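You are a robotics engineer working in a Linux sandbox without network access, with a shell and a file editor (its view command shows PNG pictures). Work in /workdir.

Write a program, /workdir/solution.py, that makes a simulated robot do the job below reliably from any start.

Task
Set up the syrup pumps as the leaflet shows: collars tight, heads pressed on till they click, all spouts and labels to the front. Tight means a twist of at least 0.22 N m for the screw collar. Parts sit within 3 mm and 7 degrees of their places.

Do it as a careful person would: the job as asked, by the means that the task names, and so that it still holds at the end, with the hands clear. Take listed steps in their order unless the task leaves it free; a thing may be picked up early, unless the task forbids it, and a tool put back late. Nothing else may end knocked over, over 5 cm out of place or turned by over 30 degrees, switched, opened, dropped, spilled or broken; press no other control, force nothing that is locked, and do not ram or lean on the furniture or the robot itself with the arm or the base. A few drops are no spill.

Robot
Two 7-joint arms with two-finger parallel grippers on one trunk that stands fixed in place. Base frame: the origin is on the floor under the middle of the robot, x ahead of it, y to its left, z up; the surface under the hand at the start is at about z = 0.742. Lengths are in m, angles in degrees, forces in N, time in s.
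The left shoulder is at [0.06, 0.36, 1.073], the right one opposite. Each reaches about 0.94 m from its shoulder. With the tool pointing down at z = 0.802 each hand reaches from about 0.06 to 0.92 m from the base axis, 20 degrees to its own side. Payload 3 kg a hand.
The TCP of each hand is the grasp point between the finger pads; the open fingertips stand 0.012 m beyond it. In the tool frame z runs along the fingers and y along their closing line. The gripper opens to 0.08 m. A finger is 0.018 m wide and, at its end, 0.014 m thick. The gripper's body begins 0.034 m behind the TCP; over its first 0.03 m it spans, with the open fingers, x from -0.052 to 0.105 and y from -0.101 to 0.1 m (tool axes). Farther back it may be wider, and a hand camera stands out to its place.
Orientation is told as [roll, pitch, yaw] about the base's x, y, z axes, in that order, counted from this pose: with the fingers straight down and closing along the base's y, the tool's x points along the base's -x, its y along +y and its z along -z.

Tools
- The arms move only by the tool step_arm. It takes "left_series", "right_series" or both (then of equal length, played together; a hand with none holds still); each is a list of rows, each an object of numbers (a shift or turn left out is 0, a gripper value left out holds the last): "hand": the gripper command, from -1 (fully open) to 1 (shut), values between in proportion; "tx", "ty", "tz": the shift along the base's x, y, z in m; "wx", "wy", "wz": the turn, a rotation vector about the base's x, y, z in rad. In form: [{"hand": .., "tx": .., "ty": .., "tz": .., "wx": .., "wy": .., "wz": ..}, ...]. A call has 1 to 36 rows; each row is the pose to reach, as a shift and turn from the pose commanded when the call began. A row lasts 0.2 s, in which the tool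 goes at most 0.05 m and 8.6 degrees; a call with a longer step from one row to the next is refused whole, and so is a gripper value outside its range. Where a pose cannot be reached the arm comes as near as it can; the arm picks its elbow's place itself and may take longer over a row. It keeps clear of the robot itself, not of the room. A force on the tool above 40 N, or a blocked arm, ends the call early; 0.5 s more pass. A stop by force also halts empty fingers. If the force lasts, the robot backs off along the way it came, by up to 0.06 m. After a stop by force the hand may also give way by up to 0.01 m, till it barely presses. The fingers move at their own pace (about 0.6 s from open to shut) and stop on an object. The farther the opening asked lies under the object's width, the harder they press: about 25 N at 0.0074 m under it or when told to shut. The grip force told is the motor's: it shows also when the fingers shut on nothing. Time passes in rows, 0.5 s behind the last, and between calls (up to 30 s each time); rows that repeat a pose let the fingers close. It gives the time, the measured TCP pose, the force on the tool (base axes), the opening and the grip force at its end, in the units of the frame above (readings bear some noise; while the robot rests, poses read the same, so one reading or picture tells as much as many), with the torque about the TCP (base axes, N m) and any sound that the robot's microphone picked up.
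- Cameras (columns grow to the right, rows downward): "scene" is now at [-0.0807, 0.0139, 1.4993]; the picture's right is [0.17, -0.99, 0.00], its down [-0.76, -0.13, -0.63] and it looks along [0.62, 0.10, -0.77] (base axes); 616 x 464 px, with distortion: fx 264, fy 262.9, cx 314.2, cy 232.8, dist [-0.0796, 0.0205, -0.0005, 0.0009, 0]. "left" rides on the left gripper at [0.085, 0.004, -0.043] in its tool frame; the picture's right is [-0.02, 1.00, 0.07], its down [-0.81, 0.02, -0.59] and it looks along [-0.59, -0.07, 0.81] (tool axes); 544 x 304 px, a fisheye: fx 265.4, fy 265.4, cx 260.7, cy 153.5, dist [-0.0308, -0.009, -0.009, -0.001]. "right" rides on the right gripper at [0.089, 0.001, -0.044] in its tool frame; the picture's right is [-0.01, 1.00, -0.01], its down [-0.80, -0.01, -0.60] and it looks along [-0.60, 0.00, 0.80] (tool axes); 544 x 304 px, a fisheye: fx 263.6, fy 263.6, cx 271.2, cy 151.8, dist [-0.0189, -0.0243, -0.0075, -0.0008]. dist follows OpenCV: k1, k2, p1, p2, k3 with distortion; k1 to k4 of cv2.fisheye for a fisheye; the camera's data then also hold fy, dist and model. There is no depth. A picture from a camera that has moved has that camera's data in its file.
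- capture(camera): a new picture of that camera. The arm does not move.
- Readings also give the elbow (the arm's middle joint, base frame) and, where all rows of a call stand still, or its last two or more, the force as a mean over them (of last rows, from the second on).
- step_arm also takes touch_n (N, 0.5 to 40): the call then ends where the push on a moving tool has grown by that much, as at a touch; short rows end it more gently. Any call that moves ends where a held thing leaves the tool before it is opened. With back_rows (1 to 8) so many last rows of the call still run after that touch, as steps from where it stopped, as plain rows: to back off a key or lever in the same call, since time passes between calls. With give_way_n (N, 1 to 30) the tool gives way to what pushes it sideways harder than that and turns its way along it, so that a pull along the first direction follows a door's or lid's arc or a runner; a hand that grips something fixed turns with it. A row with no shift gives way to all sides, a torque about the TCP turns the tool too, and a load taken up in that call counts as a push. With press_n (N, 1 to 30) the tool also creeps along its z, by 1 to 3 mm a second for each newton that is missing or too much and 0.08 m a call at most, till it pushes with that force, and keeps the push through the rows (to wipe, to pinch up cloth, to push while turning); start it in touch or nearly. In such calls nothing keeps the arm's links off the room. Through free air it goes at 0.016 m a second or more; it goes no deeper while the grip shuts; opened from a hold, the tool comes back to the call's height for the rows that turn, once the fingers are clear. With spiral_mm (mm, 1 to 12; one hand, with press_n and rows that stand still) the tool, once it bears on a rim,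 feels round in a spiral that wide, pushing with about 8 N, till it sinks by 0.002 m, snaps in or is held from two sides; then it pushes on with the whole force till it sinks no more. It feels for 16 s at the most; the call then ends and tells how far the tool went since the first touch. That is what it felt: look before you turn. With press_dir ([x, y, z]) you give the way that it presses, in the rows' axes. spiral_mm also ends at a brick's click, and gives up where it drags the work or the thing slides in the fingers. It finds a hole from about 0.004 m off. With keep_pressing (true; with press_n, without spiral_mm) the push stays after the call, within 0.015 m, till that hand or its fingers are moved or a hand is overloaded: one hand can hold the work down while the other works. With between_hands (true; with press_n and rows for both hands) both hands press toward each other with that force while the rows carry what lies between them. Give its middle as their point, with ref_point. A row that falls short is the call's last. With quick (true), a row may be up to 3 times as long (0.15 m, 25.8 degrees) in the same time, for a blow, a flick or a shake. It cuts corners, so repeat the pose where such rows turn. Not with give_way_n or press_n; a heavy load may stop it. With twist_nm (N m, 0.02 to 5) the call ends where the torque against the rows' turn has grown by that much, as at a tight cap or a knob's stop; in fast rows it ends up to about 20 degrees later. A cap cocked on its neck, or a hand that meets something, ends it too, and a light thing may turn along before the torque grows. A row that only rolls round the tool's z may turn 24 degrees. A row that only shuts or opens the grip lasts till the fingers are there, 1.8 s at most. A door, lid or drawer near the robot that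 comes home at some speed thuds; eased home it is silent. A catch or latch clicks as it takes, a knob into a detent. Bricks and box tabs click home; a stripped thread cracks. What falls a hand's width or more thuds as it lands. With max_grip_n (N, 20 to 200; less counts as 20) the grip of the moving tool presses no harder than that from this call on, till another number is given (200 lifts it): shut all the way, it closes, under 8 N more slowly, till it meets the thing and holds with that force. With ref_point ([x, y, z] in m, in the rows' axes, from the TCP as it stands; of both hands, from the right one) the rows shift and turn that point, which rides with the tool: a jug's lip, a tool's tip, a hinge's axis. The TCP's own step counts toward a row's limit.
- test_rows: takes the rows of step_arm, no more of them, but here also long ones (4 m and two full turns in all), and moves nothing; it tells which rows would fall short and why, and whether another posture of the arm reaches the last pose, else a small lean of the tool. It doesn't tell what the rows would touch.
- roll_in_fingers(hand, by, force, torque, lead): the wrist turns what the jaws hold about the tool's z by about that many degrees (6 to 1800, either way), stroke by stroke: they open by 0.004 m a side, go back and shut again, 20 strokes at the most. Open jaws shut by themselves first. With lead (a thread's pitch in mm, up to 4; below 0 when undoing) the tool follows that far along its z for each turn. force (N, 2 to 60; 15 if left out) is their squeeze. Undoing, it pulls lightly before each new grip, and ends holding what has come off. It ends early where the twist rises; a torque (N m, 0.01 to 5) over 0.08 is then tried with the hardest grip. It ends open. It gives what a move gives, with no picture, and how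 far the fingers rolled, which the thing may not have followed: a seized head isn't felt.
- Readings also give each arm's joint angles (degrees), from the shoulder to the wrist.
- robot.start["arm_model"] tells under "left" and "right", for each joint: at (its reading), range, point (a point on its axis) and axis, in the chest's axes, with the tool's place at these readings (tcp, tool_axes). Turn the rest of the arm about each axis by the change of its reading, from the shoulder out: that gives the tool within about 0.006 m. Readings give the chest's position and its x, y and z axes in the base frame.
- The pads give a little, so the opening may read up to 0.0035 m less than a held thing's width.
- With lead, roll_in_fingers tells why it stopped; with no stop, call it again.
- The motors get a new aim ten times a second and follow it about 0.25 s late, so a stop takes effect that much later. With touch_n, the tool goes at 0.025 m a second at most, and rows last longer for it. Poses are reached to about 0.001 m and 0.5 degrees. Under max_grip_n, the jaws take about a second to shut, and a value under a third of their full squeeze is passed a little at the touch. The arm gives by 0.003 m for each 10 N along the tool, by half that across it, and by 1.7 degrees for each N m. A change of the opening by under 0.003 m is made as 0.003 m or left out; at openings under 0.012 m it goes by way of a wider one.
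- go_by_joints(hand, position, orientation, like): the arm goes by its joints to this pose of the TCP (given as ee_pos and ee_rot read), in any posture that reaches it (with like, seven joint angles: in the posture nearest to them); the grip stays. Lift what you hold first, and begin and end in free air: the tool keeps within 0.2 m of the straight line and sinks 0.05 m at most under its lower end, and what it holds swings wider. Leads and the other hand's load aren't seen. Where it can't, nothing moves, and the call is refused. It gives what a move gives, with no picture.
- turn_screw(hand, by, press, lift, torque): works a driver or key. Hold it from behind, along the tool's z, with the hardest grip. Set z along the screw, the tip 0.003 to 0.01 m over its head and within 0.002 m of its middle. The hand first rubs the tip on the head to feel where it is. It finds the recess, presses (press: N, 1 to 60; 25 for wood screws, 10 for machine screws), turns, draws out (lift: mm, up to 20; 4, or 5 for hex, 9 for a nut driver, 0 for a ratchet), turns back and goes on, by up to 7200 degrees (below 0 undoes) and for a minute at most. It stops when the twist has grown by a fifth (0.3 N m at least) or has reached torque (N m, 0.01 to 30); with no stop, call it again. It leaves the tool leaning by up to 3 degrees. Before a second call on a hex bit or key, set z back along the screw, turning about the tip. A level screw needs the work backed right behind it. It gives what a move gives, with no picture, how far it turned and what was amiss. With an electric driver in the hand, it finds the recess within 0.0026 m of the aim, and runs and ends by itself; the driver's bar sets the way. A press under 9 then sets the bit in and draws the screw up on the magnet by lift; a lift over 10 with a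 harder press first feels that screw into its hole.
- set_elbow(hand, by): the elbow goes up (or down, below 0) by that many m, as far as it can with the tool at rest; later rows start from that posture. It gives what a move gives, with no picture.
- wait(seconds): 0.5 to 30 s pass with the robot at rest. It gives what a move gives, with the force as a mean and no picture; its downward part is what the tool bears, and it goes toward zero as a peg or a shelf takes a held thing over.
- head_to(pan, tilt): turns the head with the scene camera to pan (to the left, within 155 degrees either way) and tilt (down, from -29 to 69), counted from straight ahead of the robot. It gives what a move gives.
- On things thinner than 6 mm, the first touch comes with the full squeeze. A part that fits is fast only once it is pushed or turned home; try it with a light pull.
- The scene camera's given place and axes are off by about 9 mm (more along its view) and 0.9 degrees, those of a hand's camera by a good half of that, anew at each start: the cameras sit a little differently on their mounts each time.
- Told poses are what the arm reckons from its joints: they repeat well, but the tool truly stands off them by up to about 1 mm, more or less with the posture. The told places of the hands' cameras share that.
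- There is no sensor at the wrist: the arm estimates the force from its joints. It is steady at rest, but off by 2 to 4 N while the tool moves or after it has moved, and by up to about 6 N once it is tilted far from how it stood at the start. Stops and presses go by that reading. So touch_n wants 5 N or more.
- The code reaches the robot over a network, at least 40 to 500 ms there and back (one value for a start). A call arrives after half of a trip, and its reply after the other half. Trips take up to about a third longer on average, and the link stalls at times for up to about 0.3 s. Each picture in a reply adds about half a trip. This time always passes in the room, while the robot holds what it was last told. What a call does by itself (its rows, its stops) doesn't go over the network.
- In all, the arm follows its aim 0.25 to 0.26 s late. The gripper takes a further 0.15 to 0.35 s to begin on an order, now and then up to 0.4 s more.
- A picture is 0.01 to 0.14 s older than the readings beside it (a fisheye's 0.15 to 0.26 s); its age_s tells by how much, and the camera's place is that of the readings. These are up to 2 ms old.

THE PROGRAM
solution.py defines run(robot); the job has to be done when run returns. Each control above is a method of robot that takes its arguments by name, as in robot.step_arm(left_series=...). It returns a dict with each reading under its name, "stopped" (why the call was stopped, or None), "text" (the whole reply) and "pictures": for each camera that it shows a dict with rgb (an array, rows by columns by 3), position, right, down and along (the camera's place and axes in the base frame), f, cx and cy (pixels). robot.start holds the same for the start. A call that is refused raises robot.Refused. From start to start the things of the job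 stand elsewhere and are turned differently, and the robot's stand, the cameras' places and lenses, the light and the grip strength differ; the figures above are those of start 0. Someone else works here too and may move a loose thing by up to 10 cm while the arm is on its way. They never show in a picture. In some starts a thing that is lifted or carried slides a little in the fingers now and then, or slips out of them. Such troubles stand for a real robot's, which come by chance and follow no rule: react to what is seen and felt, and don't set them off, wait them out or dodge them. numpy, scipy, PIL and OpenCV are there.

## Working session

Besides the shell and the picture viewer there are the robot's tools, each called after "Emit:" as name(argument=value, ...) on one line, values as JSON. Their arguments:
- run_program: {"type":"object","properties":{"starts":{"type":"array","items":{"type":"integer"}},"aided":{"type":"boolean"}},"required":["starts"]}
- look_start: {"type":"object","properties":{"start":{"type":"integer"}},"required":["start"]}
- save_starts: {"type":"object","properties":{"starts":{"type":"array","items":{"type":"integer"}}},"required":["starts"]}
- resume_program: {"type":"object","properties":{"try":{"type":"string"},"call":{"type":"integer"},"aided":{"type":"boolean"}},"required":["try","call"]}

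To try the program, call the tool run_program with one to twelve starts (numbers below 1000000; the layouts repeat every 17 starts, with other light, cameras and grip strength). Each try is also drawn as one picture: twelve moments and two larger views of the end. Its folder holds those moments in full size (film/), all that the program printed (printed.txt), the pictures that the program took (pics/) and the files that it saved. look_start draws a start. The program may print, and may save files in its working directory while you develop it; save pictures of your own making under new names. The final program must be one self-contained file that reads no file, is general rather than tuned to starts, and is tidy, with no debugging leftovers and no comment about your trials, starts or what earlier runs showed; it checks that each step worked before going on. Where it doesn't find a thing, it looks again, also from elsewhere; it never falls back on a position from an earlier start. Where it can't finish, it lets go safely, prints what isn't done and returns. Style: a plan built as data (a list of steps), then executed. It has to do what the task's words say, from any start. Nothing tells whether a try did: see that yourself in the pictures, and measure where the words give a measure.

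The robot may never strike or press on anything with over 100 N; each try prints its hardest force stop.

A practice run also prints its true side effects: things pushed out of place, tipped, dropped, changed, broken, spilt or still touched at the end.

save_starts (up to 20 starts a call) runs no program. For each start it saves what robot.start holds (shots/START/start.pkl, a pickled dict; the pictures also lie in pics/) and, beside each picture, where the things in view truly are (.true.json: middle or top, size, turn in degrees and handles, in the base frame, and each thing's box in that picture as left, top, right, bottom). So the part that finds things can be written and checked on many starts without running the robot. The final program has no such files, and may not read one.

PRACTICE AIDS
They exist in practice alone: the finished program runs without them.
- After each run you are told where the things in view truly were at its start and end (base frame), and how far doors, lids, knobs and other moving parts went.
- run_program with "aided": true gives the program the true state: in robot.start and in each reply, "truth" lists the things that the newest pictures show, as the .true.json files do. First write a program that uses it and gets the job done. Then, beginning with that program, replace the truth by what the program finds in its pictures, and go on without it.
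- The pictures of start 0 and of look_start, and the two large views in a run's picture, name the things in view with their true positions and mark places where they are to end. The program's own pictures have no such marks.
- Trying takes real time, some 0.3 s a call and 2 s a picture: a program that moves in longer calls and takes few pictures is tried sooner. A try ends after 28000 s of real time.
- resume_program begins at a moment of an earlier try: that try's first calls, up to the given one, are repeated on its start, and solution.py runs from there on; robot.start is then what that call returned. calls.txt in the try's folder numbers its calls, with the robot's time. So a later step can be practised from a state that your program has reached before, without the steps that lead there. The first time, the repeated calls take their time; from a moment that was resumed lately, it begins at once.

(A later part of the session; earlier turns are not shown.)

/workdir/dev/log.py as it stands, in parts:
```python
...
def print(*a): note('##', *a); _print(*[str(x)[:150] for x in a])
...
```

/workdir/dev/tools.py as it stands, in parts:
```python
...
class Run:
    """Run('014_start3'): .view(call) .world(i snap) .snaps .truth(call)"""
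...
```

Emit:
run_program(starts=[3,5,8,0], aided=true)

```text
start 3: the program ran to its end; ended at 1873 s after 818 calls; force stops 0; side effects: none; picture: runs/019_start3/film.png
truly, at the start (base frame, m): drip trough middle [0.429, 0.115, 0.757], turned 95.0 degrees; maple plate middle [0.544, -0.378, 0.771], turned 72.0 degrees; maple bottle middle [0.551, 0.457, 0.806], turned 97.0 degrees; pump stem middle [0.71, -0.208, 0.83], turned 163.0 degrees; berry plate middle [0.592, -0.23, 0.771], turned 72.0 degrees; berry bottle middle [0.59, 0.226, 0.806], turned 6.0 degrees; pump stem middle [0.715, -0.266, 0.83], turned -77.0 degrees; honey plate middle [0.568, -0.304, 0.771], turned 72.0 degrees; honey bottle middle [0.474, 0.365, 0.806], turned 168.0 degrees; pump stem middle [0.72, -0.323, 0.83], turned 45.0 degrees; screw collar middle [0.455, -0.092, 0.758], turned -71.0 degrees; pump head middle [0.664, 0.335, 0.773], turned -102.0 degrees; screw collar middle [0.452, -0.219, 0.758], turned -62.0 degrees; pump head middle [0.676, 0.28, 0.773], turned -111.0 degrees; screw collar middle [0.45, -0.402, 0.758], turned 106.0 degrees; pump head middle [0.725, 0.155, 0.76], turned 24.0 degrees
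truly, at the end (base frame, m): drip trough middle [0.555, 0.001, 0.763], turned 91.0 degrees; maple plate middle [0.595, 0.084, 0.772], turned -89.0 degrees; maple bottle middle [0.646, 0.086, 0.812], turned -89.0 degrees; pump stem middle [0.645, 0.085, 0.841], turned 156.0 degrees; berry plate middle [0.597, 0.001, 0.772], turned -89.0 degrees; berry bottle middle [0.647, 0.002, 0.812], turned -89.0 degrees; pump stem middle [0.647, 0.003, 0.841], turned -85.0 degrees; honey plate middle [0.598, -0.082, 0.772], turned -89.0 degrees; honey bottle middle [0.649, -0.08, 0.812], turned -89.0 degrees; pump stem middle [0.649, -0.08, 0.84], turned 40.0 degrees; screw collar middle [0.649, -0.08, 0.869], turned -113.0 degrees; pump head middle [0.614, 0.084, 0.919], turned -88.0 degrees; screw collar middle [0.647, 0.002, 0.869], turned -100.0 degrees; pump head middle [0.616, 0.002, 0.919], turned -88.0 degrees; screw collar middle [0.646, 0.086, 0.869], turned -22.0 degrees; pump head middle [0.618, -0.08, 0.919], turned -89.0 degrees
seat the head (bay 1): the left arm did not arrive: it fell short
seat the head (bay 2): the left arm did not arrive: it fell short
seat the head (bay 3): the left arm did not arrive: it fell short
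All steps are done.

start 5: the program ran to its end; ended at 1492 s after 566 calls; force stops 1, the hardest at 40 N; side effects: none; picture: runs/019_start5/film.png
truly, at the start (base frame, m): drip trough middle [0.446, 0.147, 0.754], turned 97.0 degrees; maple plate middle [0.541, -0.205, 0.767], turned 56.0 degrees; maple bottle middle [0.445, 0.33, 0.8], turned -117.0 degrees; pump stem middle [0.716, -0.121, 0.823], turned 133.0 degrees; berry plate middle [0.459, -0.325, 0.767], turned 56.0 degrees; berry bottle middle [0.732, 0.183, 0.8], turned 90.0 degrees; pump stem middle [0.695, -0.171, 0.823], turned -164.0 degrees; honey plate middle [0.5, -0.265, 0.767], turned 56.0 degrees; honey bottle middle [0.608, 0.557, 0.8], turned -105.0 degrees; pump stem middle [0.675, -0.221, 0.823], turned -169.0 degrees; screw collar middle [0.44, -0.074, 0.755], turned 7.0 degrees; pump head middle [0.559, 0.35, 0.77], turned -89.0 degrees; screw collar middle [0.391, -0.252, 0.755], turned 73.0 degrees; pump head middle [0.586, 0.303, 0.77], turned -84.0 degrees; screw collar middle [0.357, -0.324, 0.755], turned 114.0 degrees; pump head middle [0.62, 0.22, 0.758], turned 122.0 degrees
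truly, at the end (base frame, m): drip trough middle [0.531, 0.061, 0.76], turned 82.0 degrees; maple plate middle [0.58, 0.132, 0.768], turned -98.0 degrees; maple bottle middle [0.445, 0.33, 0.8], turned -117.0 degrees; pump stem middle [0.716, -0.121, 0.823], turned 133.0 degrees; berry plate middle [0.569, 0.055, 0.768], turned -98.0 degrees; berry bottle middle [0.732, 0.183, 0.8], turned 90.0 degrees; pump stem middle [0.695, -0.171, 0.823], turned -164.0 degrees; honey plate middle [0.559, -0.021, 0.768], turned 82.0 degrees; honey bottle middle [0.608, 0.557, 0.8], turned -105.0 degrees; pump stem middle [0.675, -0.221, 0.823], turned -169.0 degrees; screw collar middle [0.44, -0.074, 0.755], turned 7.0 degrees; pump head middle [0.559, 0.35, 0.77], turned -89.0 degrees; screw collar middle [0.391, -0.252, 0.755], turned 73.0 degrees; pump head middle [0.586, 0.303, 0.77], turned -84.0 degrees; screw collar middle [0.357, -0.324, 0.755], turned 114.0 degrees; pump head middle [0.62, 0.22, 0.758], turned 122.0 degrees
solution.py:1669: UserWarning: Gimbal lock detected. Setting third angle to zero since it is not possible to uniquely determine all angles.
  self.rig.travel(giver, first.place @ giver.grip.tool)
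Not done: seat the honey plate (bay 3); seat the maple bottle (bay 1); seat the berry bottle (bay 2); seat the honey bottle (bay 3); seat the stem (ba

start 8: the program ran to its end; ended at 952 s after 424 calls; force stops 0; side effects: none; picture: runs/019_start8/film.png
truly, at the start (base frame, m): drip trough middle [0.465, 0.091, 0.757], turned 80.0 degrees; maple plate middle [0.57, -0.237, 0.771], turned 98.0 degrees; maple bottle middle [0.515, 0.264, 0.805], turned 30.0 degrees; pump stem middle [0.74, -0.258, 0.827], turned -114.0 degrees; berry plate middle [0.581, -0.31, 0.771], turned -81.0 degrees; berry bottle middle [0.551, 0.461, 0.805], turned 97.0 degrees; pump stem middle [0.71, -0.305, 0.827], turned 148.0 degrees; honey plate middle [0.591, -0.384, 0.771], turned 98.0 degrees; honey bottle middle [0.595, 0.346, 0.805], turned -103.0 degrees; pump stem middle [0.681, -0.352, 0.827], turned -141.0 degrees; screw collar middle [0.48, -0.125, 0.758], turned -49.0 degrees; pump head middle [0.749, 0.425, 0.761], turned 99.0 degrees; screw collar middle [0.492, -0.247, 0.758], turned -47.0 degrees; pump head middle [0.671, 0.316, 0.761], turned -162.0 degrees; screw collar middle [0.478, -0.349, 0.758], turned -39.0 degrees; pump head middle [0.69, 0.157, 0.761], turned 37.0 degrees
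truly, at the end (base frame, m): drip trough middle [0.572, 0.013, 0.763], turned 86.0 degrees; maple plate middle [0.616, 0.09, 0.772], turned -94.0 degrees; maple bottle middle [0.515, 0.264, 0.805], turned 30.0 degrees; pump stem middle [0.74, -0.258, 0.827], turned -114.0 degrees; berry plate middle [0.656, -0.286, 0.753], turned -63.0 degrees; berry bottle middle [0.551, 0.461, 0.805], turned 97.0 degrees; pump stem middle [0.71, -0.305, 0.827], turned 148.0 degrees; honey plate middle [0.591, -0.384, 0.771], turned 98.0 degrees; honey bottle middle [0.595, 0.346, 0.805], turned -103.0 degrees; pump stem middle [0.681, -0.352, 0.827], turned -141.0 degrees; screw collar middle [0.48, -0.125, 0.758], turned -49.0 degrees; pump head middle [0.749, 0.425, 0.761], turned 99.0 degrees; screw collar middle [0.417, -0.22, 0.758], turned -46.0 degrees; pump head middle [0.671, 0.316, 0.761], turned -162.0 degrees; screw collar middle [0.478, -0.349, 0.758], turned -39.0 degrees; pump head middle [0.69, 0.157, 0.761], turned 37.0 degrees
seat the maple plate (bay 1): the plate has slipped out of the fingers
seat the maple plate (bay 1): the plate has slipped out of the fingers
seat the berry plate (bay 2): the plate has slipped out of the fingers
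seat the berry plate (bay 2): the fingers can't get at the plate
seat the berry plate (bay 2): the fingers can't get at the plate
seat the berry plate (bay 2): the fingers can't get at the plate
seat the berry plate (bay 2): the fingers can't get at the plate
seat the berry plate (bay 2): the fingers can't get at the plate
seat the berry plate (bay 2): the fingers can't get at the plate
seat the berry plate (bay 2): the fingers can't get at the plate
seat the berry plate (bay 2): the fingers can't get at the plate
seat the berry plate (bay 2): the fingers can't get at the plate
Not done: seat the berry plate (bay 2); seat the honey plate (bay 3); seat the maple bottle (bay 1); seat the berry bottle (bay 2); seat the honey bot

start 0: the program ran to its end; ended at 892 s after 368 calls; force stops 0; side effects: none; picture: runs/019_start0/film.png
truly, at the start (base frame, m): drip trough middle [0.466, 0.083, 0.751], turned -119.0 degrees; maple plate middle [0.507, -0.333, 0.766], turned 76.0 degrees; maple bottle middle [0.527, 0.37, 0.801], turned -88.0 degrees; pump stem middle [0.644, -0.171, 0.826], turned 5.0 degrees; berry plate middle [0.526, -0.257, 0.766], turned -104.0 degrees; berry bottle middle [0.514, 0.239, 0.801], turned -85.0 degrees; pump stem middle [0.627, -0.227, 0.826], turned -154.0 degrees; honey plate middle [0.546, -0.181, 0.766], turned -104.0 degrees; honey bottle middle [0.623, 0.523, 0.801], turned -78.0 degrees; pump stem middle [0.61, -0.283, 0.826], turned 8.0 degrees; screw collar middle [0.458, -0.074, 0.752], turned -87.0 degrees; pump head middle [0.688, 0.386, 0.767], turned -88.0 degrees; screw collar middle [0.399, -0.149, 0.752], turned -126.0 degrees; pump head middle [0.673, 0.308, 0.767], turned -94.0 degrees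; screw collar middle [0.433, -0.249, 0.752], turned 97.0 degrees; pump head middle [0.718, 0.191, 0.755], turned 97.0 degrees
truly, at the end (base frame, m): drip trough middle [0.557, 0.042, 0.758], turned -99.0 degrees; maple plate middle [0.612, 0.118, 0.767], turned -99.0 degrees; maple bottle middle [0.527, 0.37, 0.801], turned -88.0 degrees; pump stem middle [0.644, -0.171, 0.826], turned 5.0 degrees; berry plate middle [0.578, -0.267, 0.749], turned -106.0 degrees; berry bottle middle [0.514, 0.239, 0.801], turned -85.0 degrees; pump stem middle [0.627, -0.227, 0.826], turned -154.0 degrees; honey plate middle [0.546, -0.181, 0.766], turned -104.0 degrees; honey bottle middle [0.623, 0.523, 0.801], turned -78.0 degrees; pump stem middle [0.61, -0.283, 0.826], turned 8.0 degrees; screw collar middle [0.458, -0.074, 0.752], turned -87.0 degrees; pump head middle [0.688, 0.386, 0.767], turned -88.0 degrees; screw collar middle [0.399, -0.149, 0.752], turned -126.0 degrees; pump head middle [0.673, 0.308, 0.767], turned -94.0 degrees; screw collar middle [0.433, -0.249, 0.752], turned 97.0 degrees; pump head middle [0.718, 0.191, 0.755], turned 97.0 degrees
seat the berry plate (bay 2): the plate has slipped out of the fingers
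seat the berry plate (bay 2): the fingers can't get at the plate
seat the berry plate (bay 2): the fingers can't get at the plate
seat the berry plate (bay 2): the fingers can't get at the plate
seat the berry plate (bay 2): the fingers can't get at the plate
seat the berry plate (bay 2): the fingers can't get at the plate
seat the berry plate (bay 2): the fingers can't get at the plate
seat the berry plate (bay 2): the fingers can't get at the plate
seat the berry plate (bay 2): the fingers can't get at the plate
seat the berry plate (bay 2): the fingers can't get at the plate
Not done: seat the berry plate (bay 2); seat the honey plate (bay 3); seat the maple bottle (bay 1); seat the berry bottle (bay 2); seat the honey bot
```

```bash
cd /workdir
L(){ sed -n "/$2/,\$p" runs/$1/log.txt | cut -c1-150 | head -$3; }; L 019_start8 'STEP seat the maple plate' 42; echo; L 019_start0 'STEP seat the berry plate' 14
```

```text
[75] STEP seat the maple plate (bay 1) t 191 cpu 69
[79]    confirm True 0.65 0.71 0.7 moved 0.9 0.5 err 0.2 -0.2 0.1 yaw 179 tilt 0/0
[83]    find_print  0.05 0.92 0.3 0.3 moved 0.0 180.0 err 0.2 -0.2 0.1 yaw -1 tilt 0/0
[83]    legs [('right', 49, 0, 'lean', 0, [0.617, 0.09, 0.754])] True from [ 0.57  -0.237  0.771]
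[89]    confirm True 0.6 0.58 0.57 moved 0.4 0.2 err 0.6 -0.3 0.1 yaw -1 tilt 0/0
[93]     go_by_joints right [ 0.5728 -0.2331  0.9221] F [0.6, -0.3, 1.2] heard: thud | stopped (right hand): the held thing left the tool; the command
[93] ## seat the maple plate (bay 1): the plate has slipped out of the fingers
[95]    recovered
[105]    remeasure False 0.04 0.05 moved 0.0 0.0 err 41.7 4.9 161.0 yaw -5 tilt 0/90
[116]    search_for   moved 154.8 175.6 err 0.4 0.2 0.4 yaw -179 tilt 90/90
[116]    -> [ 0.532 -0.238  0.751]
[124]    remeasure True 0.47 0.5 moved 0.6 0.8 err 0.8 0.4 0.4 yaw -180 tilt 90/90
[124]    find_print  0.01 0.5 0.99 0.5 moved 35.1 180.0 err 0.8 0.4 0.4 yaw 0 tilt 90/90
[124]    legs [('right', 49, 1, 'lean', 90, [0.489, -0.013, 1.109]), ('left', 5, 2, 'lean', 0, [0.617, 0.09, 0.754])] True from [ 0.533 -0.238  0.751]
[129]    confirm True 0.79 0.78 0.84 moved 0.2 0.1 err 0.8 0.2 0.4 yaw 1 tilt 90/90
[132]     step_arm right [ 0.5358 -0.2366  0.8811] F [0.3, -1.4, 0.6] stopped in row 11 (right hand): the held thing left the tool; the commanded pose
[132] ## seat the maple plate (bay 1): the plate has slipped out of the fingers
[134]    recovered
[144]    remeasure False 0.05 0.06 moved 0.0 0.0 err 6.0 4.8 117.4 yaw -8 tilt 90/90
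[152]    search_for   moved 124.3 173.4 err 0.3 0.2 0.4 yaw 179 tilt 90/90
[152]    -> [ 0.526 -0.242  0.751]
[161]    remeasure True 0.49 0.49 moved 0.4 0.3 err 0.5 0.5 0.4 yaw 179 tilt 90/90
[161]    find_print  0.02 0.5 0.98 0.5 moved 35.1 180.0 err 0.5 0.5 0.4 yaw -1 tilt 90/90
[161]    legs [('right', 49, 1, 'lean', 90, [0.489, -0.013, 1.109]), ('left', 5, 2, 'lean', 0, [0.617, 0.09, 0.754])] True from [ 0.527 -0.241  0.751]
[165]    confirm True 0.69 0.82 0.86 moved 0.3 0.2 err 0.9 0.4 0.4 yaw -1 tilt 90/90
[170]    measure_load  0.68 0.68 0.51 max 0.68 moved 1.0 1.2 err 0.8 -0.8 -0.2 yaw -28 tilt 90/90
[185]    measure_load  0.4 0.38 0.25 max 0.4 moved 0.2 0.2 err 0.8 -1.0 -0.0 yaw 0 tilt 0/0
[187]     step_arm left [0.6178 0.0897 0.8053] F [0.5, -0.2, 1.6] stopped in row 7 touch
[188]     step_arm left [0.6164 0.0889 0.7936] F [-0.1, 0.0, 1.2] the left tool went since the first touch: [-0.0013, -0.0007, -0.0115] | stopped in r
[188]    lowered [-0.7 -0.9  0.6]
[196]    confirm True 0.41 0.33 0.56 moved 0.5 0.4 err 0.3 -0.7 -0.3 yaw 0 tilt 0/0
[198]    find_print  0.95 0.37 0.3 0.3 moved 0.0 0.0 err 0.3 -0.7 -0.3 yaw 0 tilt 0/0
[198] STEP seat the berry plate (bay 2) t 493 cpu 122
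[206]    confirm True 0.62 0.64 0.64 moved 0.3 0.2 err 0.6 -0.1 0.1 yaw -0 tilt 0/0
[208]    find_print  0.93 0.5 0.3 0.3 moved 0.0 0.0 err 0.6 -0.1 0.1 yaw -0 tilt 0/0
[208]    legs [('right', 49, 0, 'lean', 0, [0.612, 0.011, 0.754])] True from [ 0.582 -0.31   0.771]
[212]    confirm True 0.73 0.74 0.85 moved 0.1 0.1 err 0.5 -0.2 0.1 yaw -0 tilt 0/0
[215]     step_arm right [ 0.5817 -0.3104  0.8646] F [0.8, -0.2, 0.3] stopped in row 8 (right hand): the held thing left the tool; the commanded pose 
[215] ## seat the berry plate (bay 2): the plate has slipped out of the fingers
[217]    recovered
[227]    remeasure False 0.07 0.09 moved 0.0 0.0 err -74.3 -24.4 101.5 yaw -18 tilt 0/92
[237]    search_for   moved 104.5 88.1 err 0.5 0.4 0.5 yaw 1 tilt 87/92

[110] STEP seat the berry plate (bay 2) t 291 cpu 77
[118]    confirm True 0.49 0.54 0.53 moved 0.2 0.4 err -0.4 -0.1 -0.3 yaw -1 tilt 0/0
[120]    find_print  0.94 0.5 0.3 0.3 moved 0.0 0.0 err -0.4 -0.1 -0.3 yaw -1 tilt 0/0
[120]    legs [('left', 51, 0, 'lean', 15, [0.598, 0.035, 0.748])] True from [ 0.526 -0.257  0.766]
[126]    confirm True 0.78 0.78 0.82 moved 0.5 0.1 err -0.1 0.3 -0.3 yaw -1 tilt 0/0
[129]     step_arm left [ 0.525  -0.2559  0.8415] F [0.9, 0.7, -3.8] stopped in row 6 (left hand): the held thing left the tool; the commanded pose is
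[129] ## seat the berry plate (bay 2): the plate has slipped out of the fingers
[131]    recovered
[144]    remeasure False 0.11 0.19 moved 0.0 0.0 err -51.7 10.7 82.5 yaw 1 tilt 0/90
[154]    search_for   moved 69.7 96.9 err -0.2 -0.1 1.0 yaw -1 tilt 97/90
[154]    -> [ 0.578 -0.267  0.75 ]
[165]    remeasure True 0.6 0.61 moved 0.2 0.2 err 0.1 -0.1 1.0 yaw -1 tilt 97/90
[169]    find_print  0.01 0.5 0.02 0.5 moved 0.0 180.0 err 0.1 -0.1 1.0 yaw 179 tilt 97/90
[169] ## seat the berry plate (bay 2): the fingers can't get at the plate
```

```bash
cd /workdir && L(){ sed -n "/$2/,\$p" runs/$1/log.txt | cut -c1-130 | head -$3; }; L 019_start5 'STEP seat the honey plate' 22; echo;  L 019_start3 'STEP tighten the collar (bay 3' 34
```

```text
[293] STEP seat the honey plate (bay 3) t 798 cpu 103
[300]    confirm False 0.2 moved 0.0 0.0 err 0.8 -1.4 -3.8 yaw 180 tilt 3/0
[304]    remeasure True 0.46 0.48 moved 2.8 0.6 err -0.5 1.0 -3.8 yaw 179 tilt 3/0
[316]    find_print  0.08 0.02 0.3 0.3 moved 34.4 180.0 err -0.5 1.0 -3.8 yaw -1 tilt 177/0
[316]    legs [('right', 48, 1, 'lean', 90, [0.5, -0.017, 1.105]), ('left', 48, 0, 'lean', 0, [0.559, -0.022, 0.75])] True from [ 
[320]    confirm True 0.38 0.51 0.75 moved 0.5 0.0 err -0.6 0.5 -3.8 yaw -1 tilt 177/0
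[325]    measure_load  0.19 0.43 0.19 max 0.43 moved 3.2 2.2 err -0.6 0.7 -2.0 yaw 0 tilt 92/87
[339]    measure_load  0.44 0.47 0.51 max 0.52 moved 1.9 2.7 err 1.0 -0.5 1.4 yaw 0 tilt 3/179
[341]     step_arm left [ 0.5602 -0.0225  0.7793] F [-0.4, 1.8, 1.6] stopped in row 9 touch
[341]    lowered [ 0.1 -0.6  2.1]
[349]    confirm True 0.49 0.37 0.52 moved 0.2 0.1 err -0.1 -0.2 -0.4 yaw -0 tilt 0/180
[353]    find_print  0.11 0.88 0.3 0.3 moved 0.0 180.0 err -0.1 -0.2 -0.4 yaw 180 tilt 0/180
[353]    legs [('left', 48, 1, 'lean', 0, [0.559, -0.022, 0.75])] True from [ 0.559 -0.022  0.768]
[357]    confirm True 0.65 0.63 0.7 moved 0.6 0.0 err 0.5 -0.4 -0.4 yaw 180 tilt 0/180
[363]    measure_load  0.19 0.68 0.52 max 0.68 moved 2.4 1.7 err 0.4 -0.0 0.5 yaw 180 tilt 2/180
[365]     step_arm left [ 0.5587 -0.0214  0.7803] F [-0.5, 1.1, 0.1] stops so far: 1, the hardest at 40 N | stopped in row 10 (lef
[365]    lowered [0.4 0.1 1.4]
[366]     step_arm left [ 0.5586 -0.0215  0.7803] F [-0.5, 0.8, -0.5] stops so far: 1, the hardest at 40 N
[367]     step_arm left [ 0.5595 -0.0213  0.8105] F [-0.4, 2.0, 1.0] stops so far: 1, the hardest at 40 N
[368]     step_arm left [ 0.5589 -0.0211  0.9042] F [0.4, 2.5, 0.3] stops so far: 1, the hardest at 40 N
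[369]     go_by_joints left [ 0.5606 -0.0103  0.9105] F [-0.3, -0.1, 2.0] stops so far: 1, the hardest at 40 N
[370]     step_arm left [ 0.5605 -0.0102  0.9103] F [-0.4, 0.1, 1.5] stops so far: 1, the hardest at 40 N

[585] STEP tighten the collar (bay 3) t 1382 cpu 111
[593]     roll_in_fingers right [ 0.6479 -0.0808  0.8848] F [-1.2, 1.6, 1.6] fingers rolled: 180.0 | strokes: 2
[595]     roll_in_fingers right [ 0.6484 -0.08    0.8852] F [0.2, 0.1, 0.3] fingers rolled: 180.0 | strokes: 2
[597]     roll_in_fingers right [ 0.648  -0.0815  0.8851] F [1.0, -0.1, -1.0] fingers rolled: 180.0 | strokes: 2
[599]     roll_in_fingers right [ 0.6488 -0.0816  0.8846] F [-0.9, -0.6, -1.2] fingers rolled: 180.0 | strokes: 2
[601]     roll_in_fingers right [ 0.6487 -0.0795  0.8857] F [-0.7, 0.8, 1.3] fingers rolled: 48.0 | strokes: 2 | stopped: the twis
[615]    torque 0.17 0.0566
[625]    torque 0.38 0.0425
[634]    torque 0.31 0.0421
[643]    torque 0.29 0.0417
[652]    torque 0.34 0.0413
[661]    torque 0.42 0.0413
[670]    torque 0.51 0.0413
[679]    torque 0.53 0.0417
[690]    remeasure True 0.44 0.42 moved 0.6 3.7 err -0.2 -0.3 0.3 yaw -0 tilt 0/0
[690]    remeasure True 0.64 0.66 moved 0.8 1.7 err -0.2 -0.1 -0.4 yaw -0 tilt 0/0
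[690]    remeasure True 0.46 0.47 moved 0.2 0.9 err -0.3 -0.2 -0.4 yaw 0 tilt 0/0
[690] STEP seat the head (bay 1) t 1614 cpu 113
[697]    confirm True 0.83 0.83 0.86 moved 0.1 0.1 err -0.5 -0.5 -0.4 yaw 0 tilt 0/0
[697]    legs [('left', 33, 0, 'lean', 0, [0.644, 0.085, 0.906])] True from [0.664 0.335 0.773]
[701]    confirm True 0.65 0.66 0.74 moved 0.2 0.0 err -0.3 -0.5 -0.4 yaw 0 tilt 0/0
[706]    measure_load  0.54 0.55 0.32 max 0.55 moved 0.4 1.1 err -0.0 0.5 -0.6 yaw -0 tilt 1/0
[708]     step_arm left [0.6444 0.0855 0.9377] F [0.2, 2.9, -2.6] stopped in row 10 touch
[708]    lowered [-0.1  0.2  6.9]
[709]     step_arm left [0.6462 0.085  0.931 ] F [-6.9, 7.4, 29.8] heard: snap
[711] ## seat the head (bay 1): the left arm did not arrive: it fell short
[713]    recovered
[723]    remeasure True 0.6 0.62 moved 0.4 2.2 err -0.2 0.5 -0.7 yaw 0 tilt 0/0
[731]    remeasure True 0.57 0.66 moved 1.7 1.1 err -0.2 0.3 0.6 yaw -1 tilt 0/0
[731] STEP press the head (bay 1) t 1699 cpu 119
[731] STEP seat the head (bay 2) t 1699 cpu 119
[736]    confirm True 0.81 0.81 0.84 moved 0.2 0.1 err -0.2 -0.1 -0.4 yaw -0 tilt 0/0
[736]    legs [('left', 33, 0, 'lean', 0, [0.647, 0.003, 0.906])] True from [0.676 0.28  0.773]
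[740]    confirm True 0.68 0.68 0.75 moved 0.1 0.1 err -0.1 -0.1 -0.4 yaw -0 tilt 0/0
```

```bash
cd /workdir && python3 -c "import mujoco" 2>&1 | tail -1; cat > tmp/t.py <<'E'
import sys; sys.path.insert(0,'dev')
from tools import *
R=Run('019_start3')
for c in range(708,714):
    n,k,d=R.log[c-1]; print(c,n,{a:round(b,4) for a,b in k.get('left_series',[{}])[-1].items() if abs(b)>1e-4},d['left_ee_pos'],d['left_ee_rot'],d['left_wrist_force'],d['left_width'])
R=Run('019_start8')
for c in (90,91,92,93,131,132,214,215):
    n,k,d=R.log[c-1]; print(c,n,d['t'],d['right_ee_pos'],d['right_width'],d['right_finger_force'])
R=Run('019_start5')
for c,(n,k,d) in enumerate(R.log):
    if 'hardest' in d['text']: print(c+1,n,d['left_ee_pos'],d['left_ee_rot'],d['text'][:200],{a:b for a,b in k.items() if 'series' not in a}); break
E
python3 tmp/t.py; grep torque runs/019_start3/log.txt | grep -v roll | cut -c1-30 | tr '\n' ' ' | sed 's/torque//g; s/  */ /g'; grep -c REFUSED runs/019*/log.txt; grep REFUSED runs/019*/log.txt | cut -c1-140 | head -5
```

```text
708 step_arm {'tx': 0.0003, 'ty': -0.0002, 'tz': -0.0307, 'wx': 0.0008, 'wy': 0.0019, 'wz': -0.0004} [0.6444, 0.0855, 0.9377] [0.5, 0.7, 1.5] [0.2, 2.9, -2.6] 0.0316
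709 step_arm {} [0.6462, 0.085, 0.931] [0.3, 0.1, 1.5] [-6.9, 7.4, 29.8] 0.0316
710 step_arm {'hand': -0.263} [0.6476, 0.0853, 0.9312] [0.2, 0.0, 1.5] [0.1, 2.7, 0.0] 0.0507
711 step_arm {'tx': 0.0009, 'ty': 0.0001, 'tz': 0.0257, 'wx': -0.0011, 'wy': -0.0012} [0.6452, 0.0854, 0.9393] [0.6, 0.8, 1.5] [1.5, 1.4, -1.5] 0.0507
712 step_arm {'hand': -0.4675} [0.6452, 0.0855, 0.9392] [0.6, 0.8, 1.5] [1.4, 1.2, -1.5] 0.0589
713 step_arm {} [0.6452, 0.0855, 0.9392] [0.6, 0.8, 1.5] [1.5, 1.3, -1.5] 0.0589
90 step_arm 233.9 [0.5697, -0.2376, 0.7812] 0.0561 0.0
91 step_arm 235.9 [0.5697, -0.2376, 0.7812] 0.0495 41.0
92 step_arm 239.3 [0.5697, -0.2377, 0.9218] 0.0495 40.9
93 go_by_joints 240.7 [0.5728, -0.2331, 0.9221] 0.0 28.7
131 step_arm 332.7 [0.5365, -0.2366, 0.7641] 0.048 40.8
132 step_arm 335.3 [0.5358, -0.2366, 0.8811] 0.0367 0.0
214 step_arm 524.4 [0.5816, -0.3103, 0.7812] 0.0486 41.0
215 step_arm 526.4 [0.5817, -0.3104, 0.8646] 0.0178 0.0
365 step_arm [0.5587, -0.0214, 0.7803] [-0.2, 1.8, -8.0] stops so far: 1, the hardest at 40 N
stopped in row 10 (left hand): the force on the tool passed its limit at 40 N (the readings are from after the stop); the commanded pose is now the measured one {'touch_n': 5.5}
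[410] -0.19 0.0554 [420] 0.12 0.0417 [429] 0.09 0.0413 [438] 0.04 0.0413 [447] 0.17 0.0413 [456] 0.29 0.0413 [521] -0.08 0.0554 [531] 0.19 0.0413 [540] 0.25 0.0413 [549] 0.26 0.0417 [615] 0.17 0.0566 [625] 0.38 0.0425 [634] 0.31 0.0421 [643] 0.29 0.0417 [652] 0.34 0.0413 [661] 0.42 0.0413 [670] 0.51 0.0413 [679] 0.53 0.0417 runs/019_start0/log.txt:0
runs/019_start3/log.txt:0
runs/019_start5/log.txt:0
runs/019_start8/log.txt:0
```

```bash
cd /workdir && wc -l src/* && cat dev/build.sh && cat dev/ed.py
```

```text
  195 src/00_geometry.py
  111 src/10_models.py
   85 src/20_camera.py
   56 src/25_colour.py
  164 src/30_fit.py
   67 src/35_search.py
  272 src/40_world.py
  225 src/50_arm.py
  166 src/55_planning.py
  238 src/60_rig.py
  243 src/70_handling.py
  123 src/80_plan.py
 1945 total
#!/bin/bash
# build.sh [extra files appended]  -> solution.py ; lib.py = sources only
cd /workdir; cat src/*.py > dev/lib.py; cat src/*.py "$@" > solution.py; python3 -m py_compile solution.py
import glob
def sub(prefix,old,new,count=1):
    p=glob.glob(f'/workdir/src/{prefix}*')[0] if prefix[0].isdigit() else '/workdir/'+prefix; s=open(p).read()
    assert old in s,(p,old[:60]); open(p,'w').write(s.replace(old,new,count))
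def between(prefix,start,end,new):
    """replace from start (included) up to end (excluded; None = end of file)"""
    p=glob.glob(f'/workdir/src/{prefix}*')[0] if prefix[0].isdigit() else '/workdir/'+prefix; s=open(p).read()
    a=s.index(start); b=len(s) if end is None else s.index(end,a+1); open(p,'w').write(s[:a]+new+s[b:])
```

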